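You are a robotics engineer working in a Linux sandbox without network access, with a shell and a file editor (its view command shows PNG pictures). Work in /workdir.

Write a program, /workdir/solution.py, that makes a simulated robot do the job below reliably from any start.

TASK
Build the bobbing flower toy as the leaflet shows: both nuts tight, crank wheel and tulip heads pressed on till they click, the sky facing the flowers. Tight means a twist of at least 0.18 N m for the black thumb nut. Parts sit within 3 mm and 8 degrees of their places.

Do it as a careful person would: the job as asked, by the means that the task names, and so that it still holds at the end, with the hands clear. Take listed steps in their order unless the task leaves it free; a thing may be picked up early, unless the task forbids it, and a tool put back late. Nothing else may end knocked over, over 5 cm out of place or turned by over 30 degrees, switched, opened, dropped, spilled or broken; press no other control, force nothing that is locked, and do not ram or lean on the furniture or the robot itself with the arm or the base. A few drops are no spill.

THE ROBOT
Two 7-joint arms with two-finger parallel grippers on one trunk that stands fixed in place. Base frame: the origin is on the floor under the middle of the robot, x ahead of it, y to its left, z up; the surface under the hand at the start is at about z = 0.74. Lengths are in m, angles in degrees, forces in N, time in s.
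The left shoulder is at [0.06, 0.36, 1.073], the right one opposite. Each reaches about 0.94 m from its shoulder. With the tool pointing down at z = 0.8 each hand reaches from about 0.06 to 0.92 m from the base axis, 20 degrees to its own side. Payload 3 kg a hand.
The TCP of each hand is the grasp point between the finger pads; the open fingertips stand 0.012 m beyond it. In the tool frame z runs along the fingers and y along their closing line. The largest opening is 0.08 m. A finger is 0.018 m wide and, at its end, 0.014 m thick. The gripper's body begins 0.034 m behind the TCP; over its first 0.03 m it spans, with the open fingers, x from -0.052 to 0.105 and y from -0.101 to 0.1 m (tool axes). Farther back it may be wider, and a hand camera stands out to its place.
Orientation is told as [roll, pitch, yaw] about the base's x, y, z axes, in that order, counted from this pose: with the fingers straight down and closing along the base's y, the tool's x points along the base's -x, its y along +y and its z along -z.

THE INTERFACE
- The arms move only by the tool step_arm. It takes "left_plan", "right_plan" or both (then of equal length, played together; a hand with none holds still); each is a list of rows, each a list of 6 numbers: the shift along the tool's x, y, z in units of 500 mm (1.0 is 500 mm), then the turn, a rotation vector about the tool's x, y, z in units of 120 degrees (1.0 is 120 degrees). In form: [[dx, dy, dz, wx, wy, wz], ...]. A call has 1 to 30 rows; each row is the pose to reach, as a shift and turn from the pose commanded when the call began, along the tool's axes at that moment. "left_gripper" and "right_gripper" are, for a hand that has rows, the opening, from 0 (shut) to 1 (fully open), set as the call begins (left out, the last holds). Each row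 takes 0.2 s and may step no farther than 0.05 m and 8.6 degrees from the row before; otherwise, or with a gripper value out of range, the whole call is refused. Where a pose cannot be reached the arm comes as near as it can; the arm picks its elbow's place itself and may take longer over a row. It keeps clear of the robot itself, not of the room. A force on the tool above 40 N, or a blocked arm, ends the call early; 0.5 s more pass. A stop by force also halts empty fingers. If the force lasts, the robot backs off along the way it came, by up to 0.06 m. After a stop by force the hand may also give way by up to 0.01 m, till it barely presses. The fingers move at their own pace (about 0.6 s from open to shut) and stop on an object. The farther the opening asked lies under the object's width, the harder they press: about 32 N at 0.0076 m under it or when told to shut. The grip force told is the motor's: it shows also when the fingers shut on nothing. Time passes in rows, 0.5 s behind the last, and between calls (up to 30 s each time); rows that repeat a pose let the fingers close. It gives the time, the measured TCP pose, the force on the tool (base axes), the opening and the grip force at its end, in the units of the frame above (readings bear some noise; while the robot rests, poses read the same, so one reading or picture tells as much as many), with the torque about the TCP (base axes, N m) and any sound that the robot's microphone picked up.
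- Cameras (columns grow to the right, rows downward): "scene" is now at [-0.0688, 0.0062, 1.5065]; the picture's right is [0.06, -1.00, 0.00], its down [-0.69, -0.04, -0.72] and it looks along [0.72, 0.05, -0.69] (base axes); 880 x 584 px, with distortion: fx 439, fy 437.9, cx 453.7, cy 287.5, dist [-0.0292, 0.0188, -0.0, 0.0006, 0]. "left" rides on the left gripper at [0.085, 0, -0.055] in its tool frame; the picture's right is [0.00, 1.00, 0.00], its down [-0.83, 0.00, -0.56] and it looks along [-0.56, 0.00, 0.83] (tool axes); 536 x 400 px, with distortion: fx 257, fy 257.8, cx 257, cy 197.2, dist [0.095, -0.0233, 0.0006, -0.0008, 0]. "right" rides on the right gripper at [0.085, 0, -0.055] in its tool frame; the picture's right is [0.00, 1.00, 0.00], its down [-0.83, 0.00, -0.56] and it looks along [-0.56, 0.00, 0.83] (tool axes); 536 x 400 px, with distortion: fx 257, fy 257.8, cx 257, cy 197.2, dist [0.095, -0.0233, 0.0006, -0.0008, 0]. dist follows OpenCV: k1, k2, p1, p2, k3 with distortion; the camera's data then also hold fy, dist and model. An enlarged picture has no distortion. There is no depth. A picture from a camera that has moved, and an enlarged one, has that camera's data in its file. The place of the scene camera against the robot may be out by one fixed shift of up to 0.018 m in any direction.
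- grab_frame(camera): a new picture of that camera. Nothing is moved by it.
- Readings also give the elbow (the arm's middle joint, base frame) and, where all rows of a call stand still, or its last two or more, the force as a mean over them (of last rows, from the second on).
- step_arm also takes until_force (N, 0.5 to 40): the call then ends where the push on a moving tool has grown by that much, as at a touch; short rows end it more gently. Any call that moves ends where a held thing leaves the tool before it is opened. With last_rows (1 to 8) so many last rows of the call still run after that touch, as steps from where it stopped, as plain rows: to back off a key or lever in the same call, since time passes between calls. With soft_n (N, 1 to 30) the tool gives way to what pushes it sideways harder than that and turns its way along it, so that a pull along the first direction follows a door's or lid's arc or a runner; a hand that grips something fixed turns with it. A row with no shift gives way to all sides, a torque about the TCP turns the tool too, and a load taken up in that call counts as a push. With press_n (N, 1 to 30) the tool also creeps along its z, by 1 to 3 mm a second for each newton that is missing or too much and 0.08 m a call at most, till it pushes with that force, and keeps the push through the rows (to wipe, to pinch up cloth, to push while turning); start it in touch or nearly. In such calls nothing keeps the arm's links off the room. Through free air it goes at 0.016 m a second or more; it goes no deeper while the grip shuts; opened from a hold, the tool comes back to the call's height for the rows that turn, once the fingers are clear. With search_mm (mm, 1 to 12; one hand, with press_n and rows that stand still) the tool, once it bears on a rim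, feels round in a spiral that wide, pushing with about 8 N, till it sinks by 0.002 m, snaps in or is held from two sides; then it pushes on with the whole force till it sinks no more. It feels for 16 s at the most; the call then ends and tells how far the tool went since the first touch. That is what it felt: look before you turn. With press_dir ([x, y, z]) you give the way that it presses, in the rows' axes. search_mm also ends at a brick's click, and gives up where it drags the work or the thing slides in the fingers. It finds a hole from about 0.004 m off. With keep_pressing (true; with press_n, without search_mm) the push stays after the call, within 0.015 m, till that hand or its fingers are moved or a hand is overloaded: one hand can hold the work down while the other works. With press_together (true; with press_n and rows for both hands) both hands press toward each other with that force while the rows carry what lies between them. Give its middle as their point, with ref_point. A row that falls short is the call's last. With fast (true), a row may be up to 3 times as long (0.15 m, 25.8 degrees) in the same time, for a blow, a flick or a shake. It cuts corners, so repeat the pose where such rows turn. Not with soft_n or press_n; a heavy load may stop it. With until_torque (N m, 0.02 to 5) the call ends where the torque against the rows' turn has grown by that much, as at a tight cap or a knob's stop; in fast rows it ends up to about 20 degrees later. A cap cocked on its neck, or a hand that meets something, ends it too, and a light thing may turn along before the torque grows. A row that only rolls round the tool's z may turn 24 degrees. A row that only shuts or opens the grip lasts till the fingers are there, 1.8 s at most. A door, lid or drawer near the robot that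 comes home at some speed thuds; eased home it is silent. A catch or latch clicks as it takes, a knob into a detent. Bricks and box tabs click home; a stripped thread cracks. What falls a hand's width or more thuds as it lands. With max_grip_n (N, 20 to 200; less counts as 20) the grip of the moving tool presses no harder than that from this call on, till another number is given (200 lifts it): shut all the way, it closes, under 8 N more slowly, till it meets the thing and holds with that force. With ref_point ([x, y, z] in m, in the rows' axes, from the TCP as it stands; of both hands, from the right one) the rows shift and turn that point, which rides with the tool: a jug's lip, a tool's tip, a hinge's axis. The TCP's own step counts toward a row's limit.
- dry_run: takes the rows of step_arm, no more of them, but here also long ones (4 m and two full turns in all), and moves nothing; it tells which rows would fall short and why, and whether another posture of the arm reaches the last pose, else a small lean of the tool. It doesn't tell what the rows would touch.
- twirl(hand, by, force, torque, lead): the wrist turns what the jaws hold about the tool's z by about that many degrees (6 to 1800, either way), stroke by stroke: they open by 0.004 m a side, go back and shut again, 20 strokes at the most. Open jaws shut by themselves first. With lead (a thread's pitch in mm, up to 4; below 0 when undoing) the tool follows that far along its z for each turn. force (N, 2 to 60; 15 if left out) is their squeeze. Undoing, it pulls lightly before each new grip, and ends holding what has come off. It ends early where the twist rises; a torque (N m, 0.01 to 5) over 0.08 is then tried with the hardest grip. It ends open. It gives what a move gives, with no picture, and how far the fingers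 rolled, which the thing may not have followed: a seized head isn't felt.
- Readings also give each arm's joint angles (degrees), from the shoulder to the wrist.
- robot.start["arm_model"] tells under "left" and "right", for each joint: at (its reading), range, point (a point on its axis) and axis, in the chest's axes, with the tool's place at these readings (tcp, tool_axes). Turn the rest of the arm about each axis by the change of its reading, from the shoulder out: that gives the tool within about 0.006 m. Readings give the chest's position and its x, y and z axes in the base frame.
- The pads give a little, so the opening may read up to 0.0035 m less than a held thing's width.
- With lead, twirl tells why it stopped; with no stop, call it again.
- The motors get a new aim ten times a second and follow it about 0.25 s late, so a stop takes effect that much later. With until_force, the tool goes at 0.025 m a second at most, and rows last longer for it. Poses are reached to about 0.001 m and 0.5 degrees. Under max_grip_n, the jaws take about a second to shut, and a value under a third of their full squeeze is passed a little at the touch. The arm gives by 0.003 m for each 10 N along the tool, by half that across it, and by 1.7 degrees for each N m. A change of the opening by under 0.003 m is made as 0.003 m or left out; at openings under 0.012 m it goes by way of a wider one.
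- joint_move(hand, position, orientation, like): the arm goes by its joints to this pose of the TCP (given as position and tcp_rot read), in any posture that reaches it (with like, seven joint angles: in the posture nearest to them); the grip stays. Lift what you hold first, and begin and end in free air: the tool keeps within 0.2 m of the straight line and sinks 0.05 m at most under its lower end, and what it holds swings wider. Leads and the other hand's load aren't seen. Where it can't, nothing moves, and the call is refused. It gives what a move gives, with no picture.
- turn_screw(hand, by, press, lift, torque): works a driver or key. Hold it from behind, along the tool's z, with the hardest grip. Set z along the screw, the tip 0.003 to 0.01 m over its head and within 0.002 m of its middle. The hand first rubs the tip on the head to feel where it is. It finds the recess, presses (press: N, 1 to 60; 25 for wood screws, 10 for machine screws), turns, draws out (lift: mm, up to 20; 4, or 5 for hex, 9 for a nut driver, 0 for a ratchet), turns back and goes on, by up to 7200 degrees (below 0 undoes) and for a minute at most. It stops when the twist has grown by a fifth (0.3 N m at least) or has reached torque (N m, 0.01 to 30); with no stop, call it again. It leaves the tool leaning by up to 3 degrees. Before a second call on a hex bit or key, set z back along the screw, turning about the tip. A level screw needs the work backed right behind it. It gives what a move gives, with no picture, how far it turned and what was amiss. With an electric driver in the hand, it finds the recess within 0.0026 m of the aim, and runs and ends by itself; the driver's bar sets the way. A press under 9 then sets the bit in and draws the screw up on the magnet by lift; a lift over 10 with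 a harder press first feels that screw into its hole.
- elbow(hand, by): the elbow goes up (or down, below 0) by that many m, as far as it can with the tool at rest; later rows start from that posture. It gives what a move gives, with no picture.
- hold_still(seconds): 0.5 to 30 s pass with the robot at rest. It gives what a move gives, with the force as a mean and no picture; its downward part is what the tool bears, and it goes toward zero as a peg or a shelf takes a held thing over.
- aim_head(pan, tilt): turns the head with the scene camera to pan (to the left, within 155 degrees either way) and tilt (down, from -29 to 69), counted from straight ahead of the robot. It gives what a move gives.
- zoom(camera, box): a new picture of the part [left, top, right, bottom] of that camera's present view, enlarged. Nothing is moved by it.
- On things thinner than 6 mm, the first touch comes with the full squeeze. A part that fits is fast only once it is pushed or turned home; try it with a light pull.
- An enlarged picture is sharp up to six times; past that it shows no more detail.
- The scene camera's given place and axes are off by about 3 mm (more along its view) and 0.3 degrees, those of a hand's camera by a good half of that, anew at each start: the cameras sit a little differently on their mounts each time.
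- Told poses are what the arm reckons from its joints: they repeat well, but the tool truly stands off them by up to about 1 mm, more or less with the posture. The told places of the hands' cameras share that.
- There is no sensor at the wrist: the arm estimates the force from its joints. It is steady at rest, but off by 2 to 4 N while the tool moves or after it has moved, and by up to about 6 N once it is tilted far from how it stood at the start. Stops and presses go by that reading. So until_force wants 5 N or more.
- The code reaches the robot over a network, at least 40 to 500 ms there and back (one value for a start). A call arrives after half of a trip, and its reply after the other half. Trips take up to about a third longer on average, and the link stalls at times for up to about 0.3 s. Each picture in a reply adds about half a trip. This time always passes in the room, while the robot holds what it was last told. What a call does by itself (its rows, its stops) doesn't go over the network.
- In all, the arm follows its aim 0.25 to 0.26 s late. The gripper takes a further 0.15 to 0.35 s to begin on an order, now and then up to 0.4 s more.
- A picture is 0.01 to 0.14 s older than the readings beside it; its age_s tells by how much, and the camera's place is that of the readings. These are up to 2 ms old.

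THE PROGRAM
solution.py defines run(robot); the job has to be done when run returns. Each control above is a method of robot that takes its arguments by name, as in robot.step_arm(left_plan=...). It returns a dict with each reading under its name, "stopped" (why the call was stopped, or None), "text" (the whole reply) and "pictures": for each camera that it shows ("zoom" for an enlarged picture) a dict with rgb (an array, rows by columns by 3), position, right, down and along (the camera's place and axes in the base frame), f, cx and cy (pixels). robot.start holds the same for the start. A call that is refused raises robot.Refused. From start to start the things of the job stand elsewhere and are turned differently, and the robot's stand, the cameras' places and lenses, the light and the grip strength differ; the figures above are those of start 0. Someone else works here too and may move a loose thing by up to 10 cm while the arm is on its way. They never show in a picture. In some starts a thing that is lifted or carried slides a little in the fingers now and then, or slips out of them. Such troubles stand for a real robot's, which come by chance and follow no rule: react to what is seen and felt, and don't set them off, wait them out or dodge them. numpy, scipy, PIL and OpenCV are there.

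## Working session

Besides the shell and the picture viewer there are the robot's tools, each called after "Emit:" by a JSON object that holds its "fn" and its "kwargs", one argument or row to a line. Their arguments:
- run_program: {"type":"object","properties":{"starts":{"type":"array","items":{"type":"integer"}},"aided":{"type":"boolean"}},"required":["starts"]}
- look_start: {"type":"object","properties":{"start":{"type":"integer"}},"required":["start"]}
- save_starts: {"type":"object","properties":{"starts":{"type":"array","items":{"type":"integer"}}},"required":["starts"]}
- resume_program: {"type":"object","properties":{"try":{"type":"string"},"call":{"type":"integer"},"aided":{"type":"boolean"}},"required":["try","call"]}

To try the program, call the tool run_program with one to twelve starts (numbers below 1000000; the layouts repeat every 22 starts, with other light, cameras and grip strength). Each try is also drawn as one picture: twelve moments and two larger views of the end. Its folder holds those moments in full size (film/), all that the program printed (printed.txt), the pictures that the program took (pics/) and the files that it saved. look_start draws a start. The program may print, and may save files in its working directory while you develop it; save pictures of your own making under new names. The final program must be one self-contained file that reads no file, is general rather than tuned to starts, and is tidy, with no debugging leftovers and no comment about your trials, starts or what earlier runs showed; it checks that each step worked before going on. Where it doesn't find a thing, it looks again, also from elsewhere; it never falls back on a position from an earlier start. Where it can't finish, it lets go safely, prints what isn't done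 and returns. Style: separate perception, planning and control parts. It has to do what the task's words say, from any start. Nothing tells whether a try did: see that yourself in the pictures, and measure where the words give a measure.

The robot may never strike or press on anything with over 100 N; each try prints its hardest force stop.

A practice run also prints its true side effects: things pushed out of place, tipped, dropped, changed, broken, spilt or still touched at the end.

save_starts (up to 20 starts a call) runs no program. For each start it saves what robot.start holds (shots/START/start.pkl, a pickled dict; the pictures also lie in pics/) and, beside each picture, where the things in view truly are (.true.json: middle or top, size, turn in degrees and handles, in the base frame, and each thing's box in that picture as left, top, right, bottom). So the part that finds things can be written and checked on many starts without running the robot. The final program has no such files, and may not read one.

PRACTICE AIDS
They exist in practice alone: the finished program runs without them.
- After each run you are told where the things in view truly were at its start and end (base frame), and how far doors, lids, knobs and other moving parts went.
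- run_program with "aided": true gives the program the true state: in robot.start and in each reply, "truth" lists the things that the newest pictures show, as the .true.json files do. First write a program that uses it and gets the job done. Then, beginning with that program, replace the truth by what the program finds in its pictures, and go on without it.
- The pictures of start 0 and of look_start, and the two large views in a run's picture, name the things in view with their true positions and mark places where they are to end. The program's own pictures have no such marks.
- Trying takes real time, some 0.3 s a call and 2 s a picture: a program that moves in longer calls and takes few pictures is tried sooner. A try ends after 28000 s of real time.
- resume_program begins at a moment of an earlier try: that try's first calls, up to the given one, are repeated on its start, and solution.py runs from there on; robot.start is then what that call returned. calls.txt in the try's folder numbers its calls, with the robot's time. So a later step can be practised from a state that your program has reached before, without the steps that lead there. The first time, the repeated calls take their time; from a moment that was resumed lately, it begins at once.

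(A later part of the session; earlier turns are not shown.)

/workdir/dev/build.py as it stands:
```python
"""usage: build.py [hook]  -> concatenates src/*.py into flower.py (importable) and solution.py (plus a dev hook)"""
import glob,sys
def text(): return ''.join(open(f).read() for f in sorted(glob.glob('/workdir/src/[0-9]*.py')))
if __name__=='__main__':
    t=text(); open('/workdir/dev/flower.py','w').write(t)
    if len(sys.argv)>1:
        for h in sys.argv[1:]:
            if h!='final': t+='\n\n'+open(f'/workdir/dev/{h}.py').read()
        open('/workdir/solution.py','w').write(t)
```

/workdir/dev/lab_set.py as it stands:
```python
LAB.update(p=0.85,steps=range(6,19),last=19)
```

```bash
cd /workdir; cat tools/dry.py
```

```text
"dry.py layouts [steps]: the planner on the true layouts, nothing moves"
import sys,time; sys.path.insert(0,'/workdir/tools')
from worlds import *
def PS(T): return f"{angle_between(T[:3,2],-Z):.0f}>{heading(T[:3,2]):.0f}"
class FakeArm(Arm):
    pose=None; opening=.08
class Dry(Builder):
    def __init__(s,w):
        s.world=w; s.out=[]; s.failures=[]; s.stuck=False; s.rig=s; s.arms={h:FakeArm(s,h) for h in HANDS}; s.reset()
        for r in w.racks: r.home=r.pose
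    def reset(s):
        for h,a in s.arms.items(): a.pose=PARKED[h]; a.load=None
    def way(s,arm,goal,opening):
        if route(arm.side,arm.pose,goal,s.space(arm),opening,arm.load) is None: s.out.append('NOWAY')
        arm.pose=goal
    def slide(s,root,goal,holds,anyhow=False):
        if nearly_at(root,goal): return False
        d=at(goal)-at(root.pose); m=f"<{root.kind.name[:3]} {d[0]*1000:.0f},{d[1]*1000:.0f},{turn_vector(inverse(root.pose)@goal)[2]:.0f}"
        try:
            if s.on:
                g=s.grips_on(root,holds,goal)
                if not g: raise Mishap('x')
                m+=g[0].side[0].upper()
            root.pose=goal
        except Mishap: m+=' NOGRIP'
        if s.on or root.kind is BASE: s.out.append(m+'>')
        if 'NOGRIP' in m: raise Mishap('nogrip')
        return True
    def locate(s,root,likely=()):
        if not root.known: root.pose=root.true; root.lost=False
    def take(s,th,a):
        arm=s.arms[a.side]; s.way(arm,shift(a.back)@a.tool,a.opening)
        th.pose=a.station.pose; arm.pose=a.tool; th.attach(arm); arm.load=th; arm.load_width=a.width; arm.pose=shift(a.station.way*a.station.length)@a.tool
        s.out.append(f'take({a.cost:.0f})' if s.rescuing else '')
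    def lay_down(s,arm):
        th,space=arm.load,s.space(without=[arm.load])
        chain=plan_carries(th.kind,NO_GRASPS,[[Station(th.pose)],lowering_places(th,space)],space,arm.holding)
        if not chain: s.out.append('NOLAY'); raise Mishap('nolay')
        g=chain[0][1]; s.way(arm,shift(0,0,.05)@g.tool,g.width); T=g.station.pose
        centre,heights,_,_=toppling(th.kind); ups=DIRECTIONS.data; k=DIRECTIONS.query(T[2,:3])[1]; near=DIRECTIONS.query(ups,9)[1]
        for _ in range(200): k=near[k][heights[near[k]].argmin()]
        R=turn_onto(T[:3,:3]@ups[k],Z)@T; c=apply(T,centre); R=shift(c-apply(R,centre))@R
        R=shift(0,0,TABLE-apply(R,th.shape.quads.reshape(-1,3))[:,2].min())@R
        s.out.append(f'lay(tilt {angle_between(T[:3,:3]@ups[k],Z):.0f} z{R[2,2]:.1f})'); th.attach(None,R); arm.load=None; s.reset()
    def rake(s,th):
        push=raking(th,s.space(without=[th]))
        if not push: s.out.append('NORAKE'); raise Mishap('norake')
        side,a,b=push; th.pose=b@inverse(a)@th.pose; s.out.append(f'rake{norm(at(a)-at(b))*1000:.0f}')
    rescuing=False
    def rescue(s,th):
        def forget(): th.true=th.pose; Thing.forget(th)
        th.forget=forget; s.rescuing=True
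        try: Builder.rescue(s,th)
        finally: s.rescuing=False; s.locate(th)
    def carry_all(s,th,seat,verbose):
        m=''
        for _ in range(5):
            goals=seat.stations()
            c=s.plan(th,goals)
            if c is None:
                m+='-'
                try: s.unblock(th,seat)
                except Mishap: return m+'FAIL',seat.pose
                continue
            a,b=c; arm=s.arms[a.side]; s.take(th,a)
            s.way(arm,standoff(b,th,s.space(arm)),a.width)
            th.attach(None,b.station.pose); arm.load=None; arm.pose=shift(b.back)@b.tool
            if b.station not in goals or True: s.way(arm,PARKED[arm.side],.08)
            m+=a.side[0].upper()+(f'({a.cost+b.cost:.0f})' if a.cost+b.cost>2.5 else '')+(f'v{b.station.short*1000:.0f}' if b.station.short else '')
            if verbose: print(th.kind.name,PS(a.tool),round(a.cost,1),round(float(posture(a.side,a.tool)[0]),3),PS(b.tool),round(b.cost,1),round(float(posture(a.side,b.tool)[0]),3),(at(inverse(b.station.pose)@b.tool)*1000).round().tolist())
            if th.kind is SKY: m+=f"[{(inverse(b.station.pose)@b.tool)[0,3]*1000:.0f} {posture(a.side,a.tool)[0]:.3f} {posture(a.side,b.tool)[0]:.3f}]"
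            if b.station in goals: return m,shift(-seat.way*b.station.short)@b.station.pose
        return m+'FAIL',seat.pose
def dry(n,verbose=False,only=None):
    w=world(n); b=Dry(w); b.out.append(f'{n}:')
    for k,(th,seat) in enumerate(leaflet_steps(w)):
        b.on=not only or k in only; b.stuck=False; T=seat.pose
        try: b.make_room(th,seat)
        except Mishap: pass
        T=seat.pose
        if not th.known: b.out.append('?'+th.kind.name[:3])
        elif b.on:
            if k==4: b.out.append('/'.join(f"{posture(s,w.base.pose@at_mm(*st,135)@DOWN)[0]:.3f}" for s,st in zip(HANDS,STUDS)))
            t=time.time(); m,T=b.carry_all(th,seat,verbose); b.out.append(th.kind.name[:3]+':'+m+(f'[{time.time()-t:.0f}s]' if time.time()-t>25 else ''))
        th.attach(seat.host,T)
        if th.kind in STEMS: th.pose=shift(0,0,-.006)@th.pose
    print(' '.join(x for x in b.out if x),flush=True); return w
if __name__=='__main__':
    only=eval(sys.argv[2]) if len(sys.argv)>2 else None; ns=eval(sys.argv[1])
    for n in np.ravel(ns): dry(int(n),np.ndim(ns)==0,only)
```

```bash
cd /workdir; sleep 45; cat /tmp/dry_b.txt | cut -c1-330; tail -1 /tmp/dry_a.txt; grep -c -E "FAIL|NOGRIP|NOWAY" /tmp/dry_*.txt
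```

```text
11: wal:L <bas -7,-20,-2L> wal:L cam:R dec:L <cra -40,0,-9L> <bas -50,30,3R> 0.602/0.667 nut:L nut:R cra:LR sho:R med:R lon:R lea:R lea:R lea:R pur:R red:R yel:R <bas 0,-10,6R> toa:R <bas 0,-70,-3R> fen:L(3) sky:L[-25 0.692 0.688]
12: wal:L <bas -19,-29,0L> wal:R cam:R dec:L <cra -40,-0,-12L> <bas -60,10,3R> 0.609/0.668 nut:L nut:R cra:LR sho:R med:R lon:R lea:R lea:R lea:R pur:R red:R yel:R toa:R <sky -21,-8,12L> <bas 5,-40,-3R> fen:L(4) <bas 0,50,3R> sky:L[-25 0.674 0.675]
13: wal:L <bas -2,-13,-6L> wal:L cam:R dec:L <cra -40,-0,-15L> <bas -60,30,6L> 0.576/0.658 nut:L nut:R cra:LR sho:R med:R lon:R lea:R lea:R lea:R pur:R red:R yel:R <bas 5,-20,3R> toa:R <bas 5,-100,0R> fen:L(3) sky:L[-25 0.689 0.684]
14: wal:L <bas -10,-48,2L> wal:L cam:R dec:L <cra -40,0,-9L> <bas -55,30,6R> 0.602/0.667 nut:RL nut:R cra:LR sho:R med:R lon:R lea:R lea:R lea:R pur:R red:R yel:R <bas 0,50,3R> toa:R <sky -32,1,16L> <bas 0,-70,0R> fen:L(4) sky:L[-25 0.673 0.668]
15: wal:L <bas -29,-69,-14L> wal:L cam:R dec:R <cra -40,0,-9L> <bas -50,30,9R> 0.613/0.663 nut:L nut:R cra:LR sho:R med:R lon:R lea:R lea:R lea:R pur:R red:R yel:R toa:R <bas 0,-10,3R> fen:L(4) sky:L[-25 0.690 0.676]
16: wal:L <bas -42,-57,-16L> wal:L cam:R dec:L <cra -40,0,-15L> <bas -50,30,-3L> 0.610/0.667 nut:L nut:R cra:LR sho:R med:R lon:R lea:R lea:R lea:R pur:R red:R yel:R <bas 5,-10,3R> toa:R <bas -5,-50,0R> fen:L(3) <bas -5,30,0R> sky:L[-25 0.685 0.674]
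17: wal:L <bas -28,-21,5L> wal:L cam:R dec:L <cra -40,0,-3L> <bas -35,0,-3L> 0.613/0.663 nut:L nut:R cra:LR sho:R med:R lon:R lea:R lea:R lea:R pur:R red:R yel:R <bas 0,-10,3R> toa:R <sky -42,9,22L> fen:L(4) sky:L[-25 0.680 0.676]
18: wal:L <bas -36,-14,-17L> wal:L cam:L dec:L <cra -40,0,-3L> <bas -50,20,9L> 0.582/0.662 nut:L nut:R cra:LR sho:R med:R lon:R lea:R lea:R lea:R pur:R red:R yel:R <bas 5,-10,6R> toa:R <sky -11,-3,6L> <bas 0,-60,-3R> fen:L(4) sky:L[-25 0.677 0.668]
19: wal:L <bas -17,-5,-5L> wal:L cam:L dec:L <cra -40,-0,-15L> <bas -60,0,0L> 0.601/0.668 nut:L nut:R cra:LR sho:R med:R lon:R lea:R lea:R lea:R NOWAY pur:R red:R yel:R <bas 5,-20,0R> toa:R <sky -42,11,22L> <bas 0,-20,0R> fen:L(4) <bas -5,80,0R> sky:L[48 0.699 0.700]
20: wal:L <bas -25,-19,-8L> wal:L cam:R dec:L <cra -40,-0,-15L> <bas -55,0,-3L> 0.624/0.681 nut:L <bas 5,-20,-6L> nut:R cra:LR sho:R med:R lon:R lea:R(5) lea:L lea:R NOWAY pur:R red:R yel:R <bas 0,60,6R> toa:R <sky -43,-0,22L> <bas -5,-120,-9R> fen:L(4) <bas 0,120,12R> sky:L[-25 0.698 0.674]
21: wal:L <bas -6,-21,-8L> wal:L cam:R dec:L <cra -40,0,-9L> <bas -50,20,3R> 0.605/0.663 nut:L nut:R cra:LR sho:R med:R lon:R lea:R lea:R lea:R pur:R red:R yel:R <bas 0,-0,6R> toa:R <sky -39,18,22L> fen:L(4) <bas -5,30,-6R> sky:L[48 0.689 0.699]
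10: wal:L <bas -6,-24,-5L> wal:L cam:R dec:R <cra -40,0,-9L> <bas -50,30,3R> 0.602/0.667 nut:L nut:R cra:LR sho:R med:R lon:R lea:R lea:R lea:R pur:R red:R yel:R <bas 0,-10,6R> toa:R <sky -42,-8,22L> <bas -10,-140,-9R> fen:L(3) <bas 5,50,3R> sky:L[-76 0.679 0.674]
/tmp/dry_a.txt:1
/tmp/dry_b.txt:2
```

```bash
cd /workdir; cat src/70_job.py
```

```text
# ======================================================================================================
# The job
# ======================================================================================================

PARKED = {"left": tool_pose((0.40, 0.55, 1.0), -25), "right": tool_pose((0.40, -0.55, 1.0), 25)}
WAITING = {"left": tool_pose((0.62, 0.42, 0.97), -25), "right": tool_pose((0.62, -0.42, 0.97), 25)}
PARKED_JOINTS = [-22, -25, -8, 152, -4, 53, -51]
HOVER = 0.005


def ball(centre, radius):
    return centre + radius * np.vstack([np.eye(3), -np.eye(3)])


def corners_of(things, margin=0.008):
    return np.vstack([ball(corner, margin) for thing in things for corner in apply(thing.pose, thing.shape.corners)])


def nearly_at(thing, pose):
    return norm(apply(pose, thing.shape.corners) - apply(thing.pose, thing.shape.corners)) < 0.03


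class Handler:
    """Finds things, takes them, carries them and puts them down.

    upset:     something has gone wrong, and the hands and the table have yet to be seen to.
    stuck:     at this step, there has been no way for the part before.
    failures:  for each failed attempt at this step, the tool poses that it led to."""

    def __init__(self, robot):
        self.rig, self.world = Rig(robot), World()
        self.arms, self.upset, self.stuck, self.aims, self.failures = self.rig.arms, False, False, [], []

    # ---- Getting about

    def space(self, arm=None, without=()):
        loads = [each.load for each in self.arms.values() if each is arm]
        other_arm = [arm_cloud(arm.other.side, arm.other.pose)] if arm else []
        return Space(self.world.clouds([*without, *loads]) + other_arm, sum(self.failures[1:], []))

    def travel(self, arm, goal, opening=None, tolerance=0.012):
        """Takes a hand to a pose by a clear way."""
        around = self.space(arm), arm.opening if opening is None else opening, arm.load
        stretches = route(arm.side, arm.pose, goal, *around)
        if stretches is None and around[0].hand_gap(arm.side, arm.pose, *around[1:]) < 0.02:
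            arm.line(way_out(arm.side, arm.pose, around[0], arm.opening, arm.load), 0.005, until_force=12)
            stretches = route(arm.side, arm.pose, goal, *around)
        if stretches is None:
            raise Mishap(f"there is no clear way for the {arm.side} hand")
        poses = [T for stretch in stretches for T in stretch + stretch[-1:]]
        arm.run(poses + poses[-1:] * 2, opening)
        if norm(at(arm.pose) - at(goal)) > tolerance:
            raise Mishap(f"the {arm.side} hand fell short of its goal")

    def park(self, *arms):
        """Takes hands out of the way, and brings their elbows up again, as these wander from move to move.

        A hand with a load stays over the table."""
        for arm in arms:
            place = WAITING[arm.side] if arm.load else PARKED[arm.side]
            if norm(at(arm.pose) - at(place)) > 0.02:
                self.travel(arm, place, None if arm.load else WIDE_OPEN, 0.15)
            for _ in range(0 if arm.load else 3):
                if abs(arm.joints - PARKED_JOINTS).max() > 25 and not arm.unwind(PARKED[arm.side], PARKED_JOINTS):
                    arm.raise_elbow()

    def recover(self):
        """Backs the hands out of wherever they were working, and looks at everything anew."""
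        for arm in sorted(self.arms.values(), key=lambda arm: arm.load is None):
            if arm.engaged and arm.load:
                station = arm.engaged.station
                if arm.line(shift(station.way * station.length) @ arm.pose, 0.004, until_force=15):
                    arm.engaged = None
            if arm.engaged:
                self.withdraw(arm)
            if arm.load:
                arm.raise_elbow()
        self.survey()
        self.upset = False
        for arm in self.arms.values():
            if arm.load and arm.load.doubts > 2 and arm.load.kind.steady:
                self.lay_down(arm)

    # ---- Looking

    def overview(self):
        (x, y), (dx, dy) = WORK_AREA
        return self.rig.look("scene", np.vstack([grid((x - dx, x + dx), (y - dy, y + dy), [TABLE]), (x + dx, y, TABLE + 0.25)]))

    def calibrate_hand(self, arm):
        """Finds how a hand's camera sits, from its own fingers seen against the table."""
        for x, y in ((0.52, 0.33), (0.48, 0.25), (0.56, 0.4)):
            T = tool_pose((x, y * np.sign(SHOULDERS[arm.side][1]), 1.02), lean=-12)
            arm.run(glide(arm.side, arm.pose, T, 0.04) + [T] * 4, WIDE_OPEN)
            view = self.rig.look(arm.side, apply(arm.pose, grid((-0.02, 0.02), (-0.06, 0.06), [0])))
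            error = mount_error(view, arm.fingers)
            if error is not None:
                self.rig.sensors[arm.side].error = error @ arm.pose[:3, :3]
                arm.run(glide(arm.side, arm.pose, PARKED[arm.side], 0.04))
                return
        raise Mishap(f"the {arm.side} camera doesn't show its fingers")

    def calibrate_head(self):
        """Finds how the head's camera sits, from the toy's base as a hand's camera sees it."""
        base, arm = self.world.base, self.arms["right"]
        if not find(self.world, base, [self.overview()]):
            raise Mishap("the base isn't in sight")
        head = self.rig.look("scene", corners_of([base], 0.02), 0.015)
        rough, views = base.pose, []
        for yaw in (0, 70):
            T = shift(base.middle[0], base.middle[1], 1.0) @ turn(Z, yaw) @ shift(-0.14, 0, 0) @ DOWN
            self.travel(arm, within_reach(arm.side, T))
            views.append(self.rig.look(arm.side, corners_of([base], 0.03)))
        self.park(arm)
        if not track(self.world, base, views, spread=(10, 10, 1, 0.2, 0.2, 10)):
            raise Mishap("the base isn't in sight")
        self.rig.sensors["scene"].error += at(base.pose) - at(rough)
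        head.origin = head.origin + at(base.pose) - at(rough)
        fixed = Guess(base.shape, base.pose, base.pose, np.zeros(6))
        fit([fixed], [head])
        self.rig.sensors["scene"].error += fixed.camera_shifts["scene"]

    def survey(self):
        """Brings the place of everything on the table up to date, as the head sees it."""
        self.park(*[arm for arm in self.arms.values() if not arm.load])
        world, views = self.world, [self.overview()]
        missing = [root for root in world.things if root.parent is None
                   and (not root.known or (in_sight(world, root, views[0]) and not track(world, root, views)))]
        for root in missing:
            if root.kind.holds:
                root.forget()
        for root in missing:
            find(world, root, views)

    def look_about(self, area):
        """Pictures of an area from above and from several sides, the hands' first."""
        (x, y), half = area
        points, views = grid((x - half[0], x + half[0]), (y - half[1], y + half[1]), (TABLE, TABLE + 0.1)), []
        for side, yaw, dip in (("right", 65, 52), ("right", 140, 68), ("left", -65, 52), ("left", -140, 68)):
            arm = self.arms[side]
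            T = within_reach(side, looking(np.array([x, y, TABLE + 0.02]), yaw, dip, 0.42))
            if not arm.other.load and route(side, arm.pose, T, self.space(arm), WIDE_OPEN):
                self.park(arm.other)
                self.travel(arm, T, WIDE_OPEN, 0.05)
                views.append(self.rig.look(side, points, 0.001))
        self.park(*self.arms.values())
        return views + [self.rig.look("scene", points, 0.002)]

    def locate(self, root, likely=()):
        """Makes sure of a thing that is lost or hasn't been found: searches the table piece by piece from near by."""
        if root.known and not root.lost:
            return
        likely = [*likely, root.pose] if root.known else likely
        hints = [np.clip(point[:2], (0.6, -0.48), (0.85, 0.48)) for point in (root.middle if root.known else None, root.last_seen)
                 if point is not None]
        spots = grid((0.63, 0.83), (-0.12, 0.12, -0.36, 0.36))
        root.forget()
        searched, best = [], None
        for spot in hints + sorted(spots, key=lambda spot: norm(spot - hints[-1]) if hints else 0):
            if all(norm(spot - other) > 0.06 for other in searched):
                searched.append(spot)
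                area = (spot, (0.14, 0.14))
                near = [T for T in likely if norm(at(T)[:2] - spot) < 0.15]
                best = better(best, search_anyhow(self.world, root, self.look_about(area), area, near), 0)
                if trusted(best) and best.support > 0.72 - 0.03 * len(searched):
                    break
        if not settle_fallen(self.world, root, best):
            raise Mishap(f"the {root.kind.name} can't be found")

    def sight(self, thing, arm):
        """Corrects a standing thing's pose with a hand's camera."""
        world, root = self.world, thing.root
        views = [self.rig.look(arm.side, corners_of([thing], 0.012 if thing is root else 0.025))]
        if arm.engaged and not in_sight(world, thing, views[0]):
            return
        stem = next((part for part in world.moving_parts() if part.kind in STEMS and thing.rides_on(part)), None)
        if stem:
            track_stem(world, stem, views)
        elif not track(world, root, views) and not (arm.engaged and thing is not root):
            if root.kind.holds:
                root.forget()
            raise Mishap(f"the {root.kind.name} isn't where it was")
        if thing not in (root, stem):
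            guess = refit(world, thing, views, SEATED if root is world.base else (1, 1, 0.3, 2, 2, 2))
            if not trusted(guess):
                thing.forget()
                raise Mishap(f"the {thing.kind.name} isn't where it was")
            thing.pose = guess.pose

    def sight_load(self, arm):
        """Looks how a load lies in the fingers; with the head too, if the hand's own camera leaves a doubt."""
        world, thing = self.world, arm.load
        views = [self.rig.look(arm.side, corners_of([thing], 0.015))]
        if not track_held(world, thing, arm.pose, views, convincing):
            track_held(world, thing, arm.pose, views + [self.rig.look("scene", corners_of([thing], 0.04), 0.0025)])

    def eyes_on(self, arm, scope, things):
        """The cameras to watch a hand's work with: its own, and the head's or the other hand's, brought to the side."""
        helper, first = arm.other, self.rig.camera(arm.side).origin
        shapes = [(thing.shape, thing.pose) for thing in things]
        others = self.world.placed(things) + arm.links
        by_head = 0.6 * view_worth(self.rig.camera("scene").origin, scope, first, shapes, others + helper.links)
        if not helper.engaged:
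            for worth, T in lookouts(helper.side, scope, first, shapes, others, self.space(helper))[:3]:
                if worth > max(by_head, 0.1) and route(helper.side, helper.pose, T, self.space(helper), WIDE_OPEN):
                    self.aims.append(T)
                    self.travel(helper, T, WIDE_OPEN, np.inf)
                    return [arm.side, helper.side]
        return [arm.side, "scene"] if by_head > 0.1 else [arm.side]

    # ---- Taking and letting go

    def plan(self, thing, goals):
        """The first carry of a chain that brings a thing to one of the goals, by the usual grasps if it can; or None."""
        kind, space = thing.kind, self.space(without=[thing])
        holding = thing.parent.holding if isinstance(thing.parent, Arm) else None
        for usual, direct in itertools.product((True, False), repeat=2):
            rests = kind.rests[:kind.steady if usual or not kind.steady else None]
            layers = [[first_station(thing, space)], *([] if direct else [resting_places(kind, rests, space)]), goals]
            chain = plan_carries(kind, grasps(kind.holds) if usual else all_grasps(kind), layers, space, holding)
            if chain:
                return chain[0]
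        return None

    def reach_for(self, thing, grip):
        """Brings the open fingers round a thing."""
        arm, believed, self.aims = self.arms[grip.side], thing.pose, [grip.tool]

        def tool():
            return thing.kind.like(thing.pose, believed) @ inverse(believed) @ grip.tool

        if not arm.other.engaged:
            self.park(arm.other)
        if abs(arm.joints[2]) > 45:
            self.park(arm)
        self.travel(arm, shift(grip.back) @ grip.tool, grip.opening)
        self.sight(thing, arm)
        if norm(at(tool()) - at(grip.tool)) > 0.015:
            raise Mishap(f"the {thing.kind.name} has been moved")
        arm.line(shift(grip.back * 0.8) @ tool(), settle=False)
        arm.engaged = grip
        arrived = arm.line(tool(), until_force=8)
        self.sight(thing, arm)
        if not arrived or norm(at(tool()) - at(arm.pose)) > 0.005:
            raise Mishap(f"the fingers didn't get round the {thing.kind.name}")
        if norm(at(tool()) - at(arm.pose)) > 0.001:
            arm.line(tool(), 0.002, until_force=8)
        return arm

    def pinch(self, thing, grip):
        arm = self.reach_for(thing, grip)
        if not arm.grip(grip.width):
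            raise Mishap(f"the fingers didn't close on the {thing.kind.name}")
        return arm

    def take(self, thing, grip):
        arm = self.pinch(thing, grip)
        thing.attach(arm, grip.station.pose if thing.kind is SKY else None)
        arm.load, arm.load_width = thing, arm.opening
        arm.line(shift(grip.station.way * grip.station.length) @ arm.pose, 0.006, settle=False)
        arm.engaged = None

    def withdraw(self, arm, parent=None):
        """Opens the fingers and backs away."""
        grip, arm.engaged = arm.engaged, None
        if arm.load:
            arm.load.attach(parent)
            arm.load = None
        arm.set_opening(grip.opening)
        arm.line(shift(grip.back) @ arm.pose, 0.008)

    def carry(self, grip):
        """Carries the load till it hangs in front of its station. False if it has slid in the fingers on the way."""
        arm, station, self.aims = self.arms[grip.side], grip.station, [grip.tool]
        self.travel(arm, standoff(grip, arm.load, self.space(arm)))
        self.sight_load(arm)
        if self.has_slid(arm.load, grip):
            return False
        arm.engaged = grip
        if not arm.line(shift(station.way * station.length) @ self.tool_for(arm.load, station.pose), until_force=8):
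            raise Mishap(f"the {arm.side} hand met something on its way")
        return True

    def tool_for(self, thing, pose):
        """The tool pose that puts a held thing at that pose or at the nearest of its twins."""
        return thing.kind.like(pose, thing.pose) @ inverse(thing.local)

    def has_slid(self, thing, grip):
        change = inverse(grip.tool) @ self.tool_for(thing, grip.station.pose)
        return norm(at(change)) > 0.005 or norm(turn_vector(change)) > (13 if thing.kind is LEAF else 7)

    def bring(self, thing, seat):
        """Fetches a thing, by way of the table where one carry won't do, till it hangs in front of its seat."""
< truncated lines 296-385 >
...lf.arms[side], [first]
        self.park(arm.other)
        arm.set_opening(0)
        self.travel(arm, shift(0, 0, 0.035) @ first)
        if arm.line(first, 0.003, until_force=8):
            thing.pose = last @ inverse(first) @ thing.pose
            arm.line(last, 0.004, until_force=12)
        arm.line(shift(0, 0, 0.035) @ arm.pose, 0.006)
        self.travel(arm, PARKED[side], tolerance=0.15)
        arm.set_opening(WIDE_OPEN)

    def rescue(self, thing):
        """Gets a part that is out of its rack to lie in the open."""
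        for _ in range(0 if thing.parent in self.world.racks else 4):
            if not isinstance(thing.parent, Arm):
                self.locate(thing)
                grip, held = rescuing_grip(thing, self.space(without=[thing])) or (None, None)
                if grip:
                    self.take(thing, grip)
                    thing.attach(thing.parent, thing.parent.pose @ held)
            if isinstance(thing.parent, Arm):
                self.lay_down(thing.parent)
                return
            if not self.give_room(thing):
                self.rake(thing)
            thing.forget()

    def unblock(self, thing, seat):
        """Moves the toy or the part, as there is no way for the part to its seat."""
        toy_first, self.stuck = self.stuck or thing.parent in self.world.racks, True
        if not (toy_first and self.shunt(lambda: self.plan(thing, seat.stations()))):
            self.rescue(thing)


class Seat:
    """A part's place: its pose on its host, the way out of it and how deep the part goes in (mm).

    mouth:  where the two first meet, in the part's frame.
    spin:   if the part may be turned anyhow about its x axis, the step in which that is tried.
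    sinks:  how much farther the part may go in by itself.
    bites:  how far out the part stands when it begins to need screwing or pressing.
    drops:  from how high the part may be let fall where the hand can't take it all the way.
    pause:  how far in front of the seat the part waits to be measured.
    watch:  how far above the mouth, and how far around, the cameras watch it."""

    def __init__(self, host, local, depth, mouth=((0, 0, 0),), way=Z, spin=360, square=False, sinks=0, bites=0, drops=(0,),
                 pause=8, watch=(0, 48)):
        self.host, self.local, self.local_way, self.spin, self.square = host, local, way, spin, square
        self.depth, self.mouth, self.sinks, self.bites, self.drops, self.pause, self.watch = (
            np.array(size) * MM for size in (depth, mouth, sinks, bites, drops, pause, watch))

    @property
    def pose(self):
        return self.host.pose @ self.local

    @property
    def way(self):
        return self.pose[:3, :3] @ self.local_way

    @property
    def entrance(self):
        return apply(self.pose, self.mouth) + self.way * self.depth

    @property
    def scope(self):
        return self.entrance.mean(axis=0) + self.way * self.watch[0], self.watch[1]

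    def stations(self):
        return [Station(shift(self.way * drop) @ self.pose @ T, self.way, self.depth - drop + self.pause,
                        drop / self.depth * 2, self.square, drop) for T in spins(X, self.spin) for drop in self.drops]

    def nearest(self, thing):
        """The seated pose that comes nearest to how the thing stands."""
        pose = thing.kind.like(self.pose, thing.pose)
        return pose @ turn(X, heading((pose[:3, :3].T @ thing.pose[:3, 1])[1:]) * (self.spin < 360))

    def misfit(self, thing):
        """How far the thing stands out of the seat, beside it (m) and askew (degrees); leaves are turned later."""
        seated = self.nearest(thing)
        off = thing.middle - apply(seated, thing.shape.middle)
        out = off @ self.way
        askew = turn_vector(inverse(seated) @ thing.pose)[:2 if thing.kind is LEAF else 3]
        return max(out, min(0, out + self.sinks)), norm(off - out * self.way), norm(askew)

    def holds(self, thing):
        out, beside, askew = self.misfit(thing)
        return out < 0.003 and beside < 0.004 and askew < 7


class Builder(Handler):
    """Puts the toy together."""

    def measure(self, arm, thing, seat, eyes):
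        """Measures a held thing and its seat together, with two cameras or, if the second is no help, with the hand's own."""
        (centre, radius), fingers = seat.scope, ball(at(arm.pose), 0.015)
        points = np.vstack([*[ball(point, 0.03) for point in seat.entrance], ball(centre, radius - 0.018), fingers])
        views = [self.rig.look(name, points, 0.0003 if name == arm.side else 0.0025) for name in eyes]
        if not any(track_at_seat(self.world, thing, arm.pose, seat.host, seat.entrance.mean(axis=0), views[:count])
                   for count in range(len(views), 0, -1)):
            raise Mishap(f"the {thing.kind.name} can't be made out at its place")

    def line_up(self, arm, thing, seat, eyes):
        """Brings a held thing just in front of its seat. Gives the tool pose at which it will be home."""
        for _ in range(3):
            self.measure(arm, thing, seat, eyes)
            if self.has_slid(thing, arm.engaged):
                raise Mishap(f"the {thing.kind.name} has slid in the fingers")
            home = seat.nearest(thing) @ inverse(thing.local)
            hover = shift(seat.way * (seat.depth + HOVER)) @ home
            change = inverse(arm.pose) @ hover
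            aside = norm(np.cross(at(hover) - at(arm.pose), seat.way))
            arm.line(hover, 0.004, until_force=8)
            if aside < 0.0035 and norm(turn_vector(change)) < 3:
                break
        return home

    def insert(self, arm, thing, seat, home):
        """Puts a held thing into its seat, as far as the hand can go; on a rim, the hand feels for the hole."""
        short = arm.engaged.station.short + seat.bites

        def lacking():
            return (at(arm.pose) - at(home)) @ seat.way - short

        clicks = self.rig.clicks
        arm.line(shift(seat.way * (short - 0.001)) @ home, 0.0015, until_force=7)
        if lacking() > 0.003 and arm.engaged.station.short < 0.008:
            arm.press(-seat.way, 9, search_mm=3)
        if lacking() > 0.003 and self.rig.clicks == clicks:
            raise Mishap(f"the {thing.kind.name} doesn't go in")

    def release(self, arm, seat):
        """From here on the load counts as a part of the toy, so the hand won't draw it out again."""
        if arm.load:
            arm.load.attach(seat.host)
            arm.load = None

    def click_on(self, arm, thing, seat, clicks):
        """Presses a part on, no harder than it takes to hear one click more than so many."""
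        for force in (12, 17, 22, 26, 30, 30):
            if self.rig.clicks == clicks:
                arm.press(-seat.way, force, rows=8)
        arm.press(-seat.way, 1, rows=8)
        self.release(arm, seat)
        thing.pose = seat.nearest(thing)
        if self.rig.clicks == clicks:
            raise Mishap(f"the {thing.kind.name} doesn't click")

    def screw(self, arm, nut, seat):
        """Runs a nut down and tightens it; a weak grip may slip before the firmer twist is reached."""
        self.release(arm, seat)
        if not any(arm.twirl(1200, 15, 0.12) for _ in range(4)):
            raise Mishap("the nut doesn't run down")
        nut.pose = seat.nearest(nut)
        if not any(arm.twirl(120, 60, torque) for torque in (0.27, 0.27, 0.27, 0.21)):
            raise Mishap("the nut doesn't get tight")

    def steady(self, arm):
        """Holds the toy by its deck."""
        base = self.world.base
        grips = self.grips_on(base, handholds(self.world, base), base.pose, arm)
        if not grips:
            raise Mishap("the toy can't be steadied")
        self.pinch(base, grips[0])

    def check(self, thing, seat, eyes):
        """Looks whether a thing that was let go sits in its seat."""
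        world = self.world
        stems = [part for part in world.moving_parts() if part.kind in STEMS]
        views = [self.rig.look(name, corners_of([thing, *stems], 0.02), 0.0015) for name in eyes]
        track(world, world.base, views, [thing], TOY_PLAY, 0.015)
        for stem in stems:
            track_stem(world, stem, views)
        if seat.bites and thing.kind is not NUT:
            return
        spun = spins(Z, 15)[:3] if thing.kind is NUT else spins(X, 360 if seat.spin == 360 else 30)
        poses = [shift(seat.way * out) @ thing.pose @ T for T in spun for out in (0, 0.006)]
        believed = thing.pose
        if not track_seated(world, thing, poses, views):
            thing.forget()
            raise Mishap(f"the {thing.kind.name} isn't in its place")
        if not seat.holds(thing):
            raise Mishap(f"the {thing.kind.name} doesn't sit right")
        thing.pose = believed if thing in stems else seat.nearest(thing)

    def regrip(self, thing, seat):
        """Takes hold again of a part that is on the toy but not yet fast."""
        here = Station(thing.pose, seat.way, 0.003, square=seat.square)
        chain = plan_carries(thing.kind, grasps(thing.kind.holds), [[here], [here]], self.space(without=[thing]))
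        if not chain:
            raise Mishap(f"no hand can get hold of the {thing.kind.name}")
        return self.pinch(thing, chain[0][0])

    def install(self, thing, seat):
        """Puts a part in its seat, going on from wherever an earlier attempt has left it."""
        self.locate(thing.root, [seat.pose])
        out, beside, askew = seat.misfit(thing)
        begun = not isinstance(thing.parent, Arm) and out < seat.bites + 0.0025 and beside < 0.003 and askew < 7
        if begun:
            thing.attach(seat.host)
            if not seat.bites:
                return
        clicks = self.rig.clicks
        arm = self.regrip(thing, seat) if begun else self.bring(thing, seat)
        eyes = self.eyes_on(arm, seat.scope, [thing, seat.host])
        home = None if begun else self.line_up(arm, thing, seat, eyes)
        if thing.kind is CRANK:
            self.steady(arm.other)
        if not begun:
            self.insert(arm, thing, seat, home)
        if thing.kind is NUT:
            self.screw(arm, thing, seat)
        elif seat.bites:
            self.click_on(arm, thing, seat, clicks)
        self.withdraw(arm, seat.host)
        if arm.other.engaged:
            self.withdraw(arm.other)
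        thing.pose = seat.nearest(thing)
        self.check(thing, seat, eyes)
        self.park(arm.other)

    def straighten(self, leaf):
        """Turns a flower by its head till its leaves stand along the toy again; pressing the heads on spins them."""
        world, stem = self.world, leaf.parent
        for _ in range(3):
            self.park(*self.arms.values())
            views = [self.rig.look("scene", corners_of([stem], 0.04), 0.002)]
            if not (track_stem(world, stem, views) and track_leaf(world, leaf, views)):
                raise Mishap("the leaves can't be made out")
            askew = heading((inverse(world.base.pose) @ LEAF.like(leaf.pose, world.base.pose))[:3, 0])
            if abs(askew) < 4:
                return
            height = at(next(part for part in world.group(stem) if part.kind in TULIPS).local)[2] / MM + 17
            self.slide(stem, stem.pose @ turn(Z, -askew), axial_holds(34, {height: 0}, [T[:3, 1] for T in spins(Z, 15)[:12]]), True)

    def make_room(self, thing, seat):
        """Slides the toy and the racks to where the hands can reach what comes next."""
        world = self.world
        base, (cradle, _, sky_rack, _) = world.base, world.racks
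        toy = world.group_shape(base).cloud

        def goal(root, chooser, *arguments):
            return chooser(*arguments, self.space(without=world.group(root)))

        def slide(root, *choice):
            self.slide(root, goal(root, *choice), handholds(world, root))

        def rack_swings():
            swung = goal(sky_rack, swung_in, sky_rack, base.pose, toy)
            return nearly_at(sky_rack, swung) or self.grips_on(sky_rack, handholds(world, sky_rack), swung)

        if thing.kind is NUT:
            slide(cradle, giving_way, cradle, cradle.home)
        if thing.kind is NUT or (thing.kind is WALL and len(world.group(base)) > 1):
            slide(base, building_site, base.pose)
        if thing.kind is FENCE and thing.parent is sky_rack and (rack_swings() or self.shunt(rack_swings)):
            slide(sky_rack, swung_in, sky_rack, base.pose, toy)
        if thing.kind in (TOADSTOOL, FENCE, SKY) and thing.parent in world.racks:
            slide(base, finishing_site, "right" if thing.kind is TOADSTOOL else "left", thing.kind,
                  first_station(thing, self.space()).pose, seat.local, base.pose, toy)

    def prepare(self):
        """Calibrates the cameras and finds the things on the table."""
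        for arm in self.arms.values():
            self.calibrate_hand(arm)
        self.calibrate_head()
        self.survey()
        for rack in self.world.racks:
            self.locate(rack)

    def persist(self, tries, step, *arguments):
        """Tries a step till it has worked, and tells whether it has."""
        for _ in range(tries):
            try:
                if self.upset:
                    self.recover()
                step(*arguments)
                return True
            except Mishap as mishap:
                print(f"Trouble: {mishap}.")
                self.failures.append(self.aims)
                self.upset, self.aims = True, []
                for arm in self.arms.values():
                    if arm.load:
                        arm.load.doubts += 1
        return False

    def add(self, thing, seat):
        """Does one step of the leaflet, and tells whether it is done."""
        self.failures, self.stuck = [], False
        self.persist(4, self.make_room, thing, seat)
        for _ in range(12):
            if not self.persist(2, lambda: self.locate(thing.root, [seat.pose])):
                return False
            if self.persist(1, self.install, thing, seat):
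                return True
        return False

    def put_away(self):
        """Lays down what the hands still hold, and takes them clear."""
        for arm in self.arms.values():
            if arm.load:
                self.lay_down(arm)
        self.park(*self.arms.values())

    def build(self):
        """Builds the toy, and tells which parts aren't in place."""
        left = list(leaflet_steps(self.world))
        going = self.persist(3, self.prepare)
        while going and left:
            thing, seat = left[0]
            if thing.kind is TOADSTOOL:
                for leaf in self.world.of_kind(LEAF):
                    self.persist(3, self.straighten, leaf)
            going = self.add(thing, seat)
            left = left[going:]
        self.persist(3, self.put_away)
        return [thing.kind.name for thing, _ in left]
```

```bash
cd /workdir; python dev/build.py dbg full; cat dev/full.py; wc solution.py
```

```text
import traceback
_install=Builder.install
def install(s,thing,seat):
    _install(s,thing,seat); D.done=getattr(D,'done',0)+1; checkpoint(s,f'i{D.done}')
Builder.install=install
_print=print
def print(*a): LOG('PRINT',*a)
def run(robot):
    b=Builder(robot)
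    try: left=b.build()
    except Exception: LOG(traceback.format_exc()); left=['CRASH']
    flush(); LOG('END',left); _print(left,D.n,'calls',round(time.time()-D.t0),'s real',b.rig.readings['time'],'s robot')
  2958  18328 151779 solution.py
```

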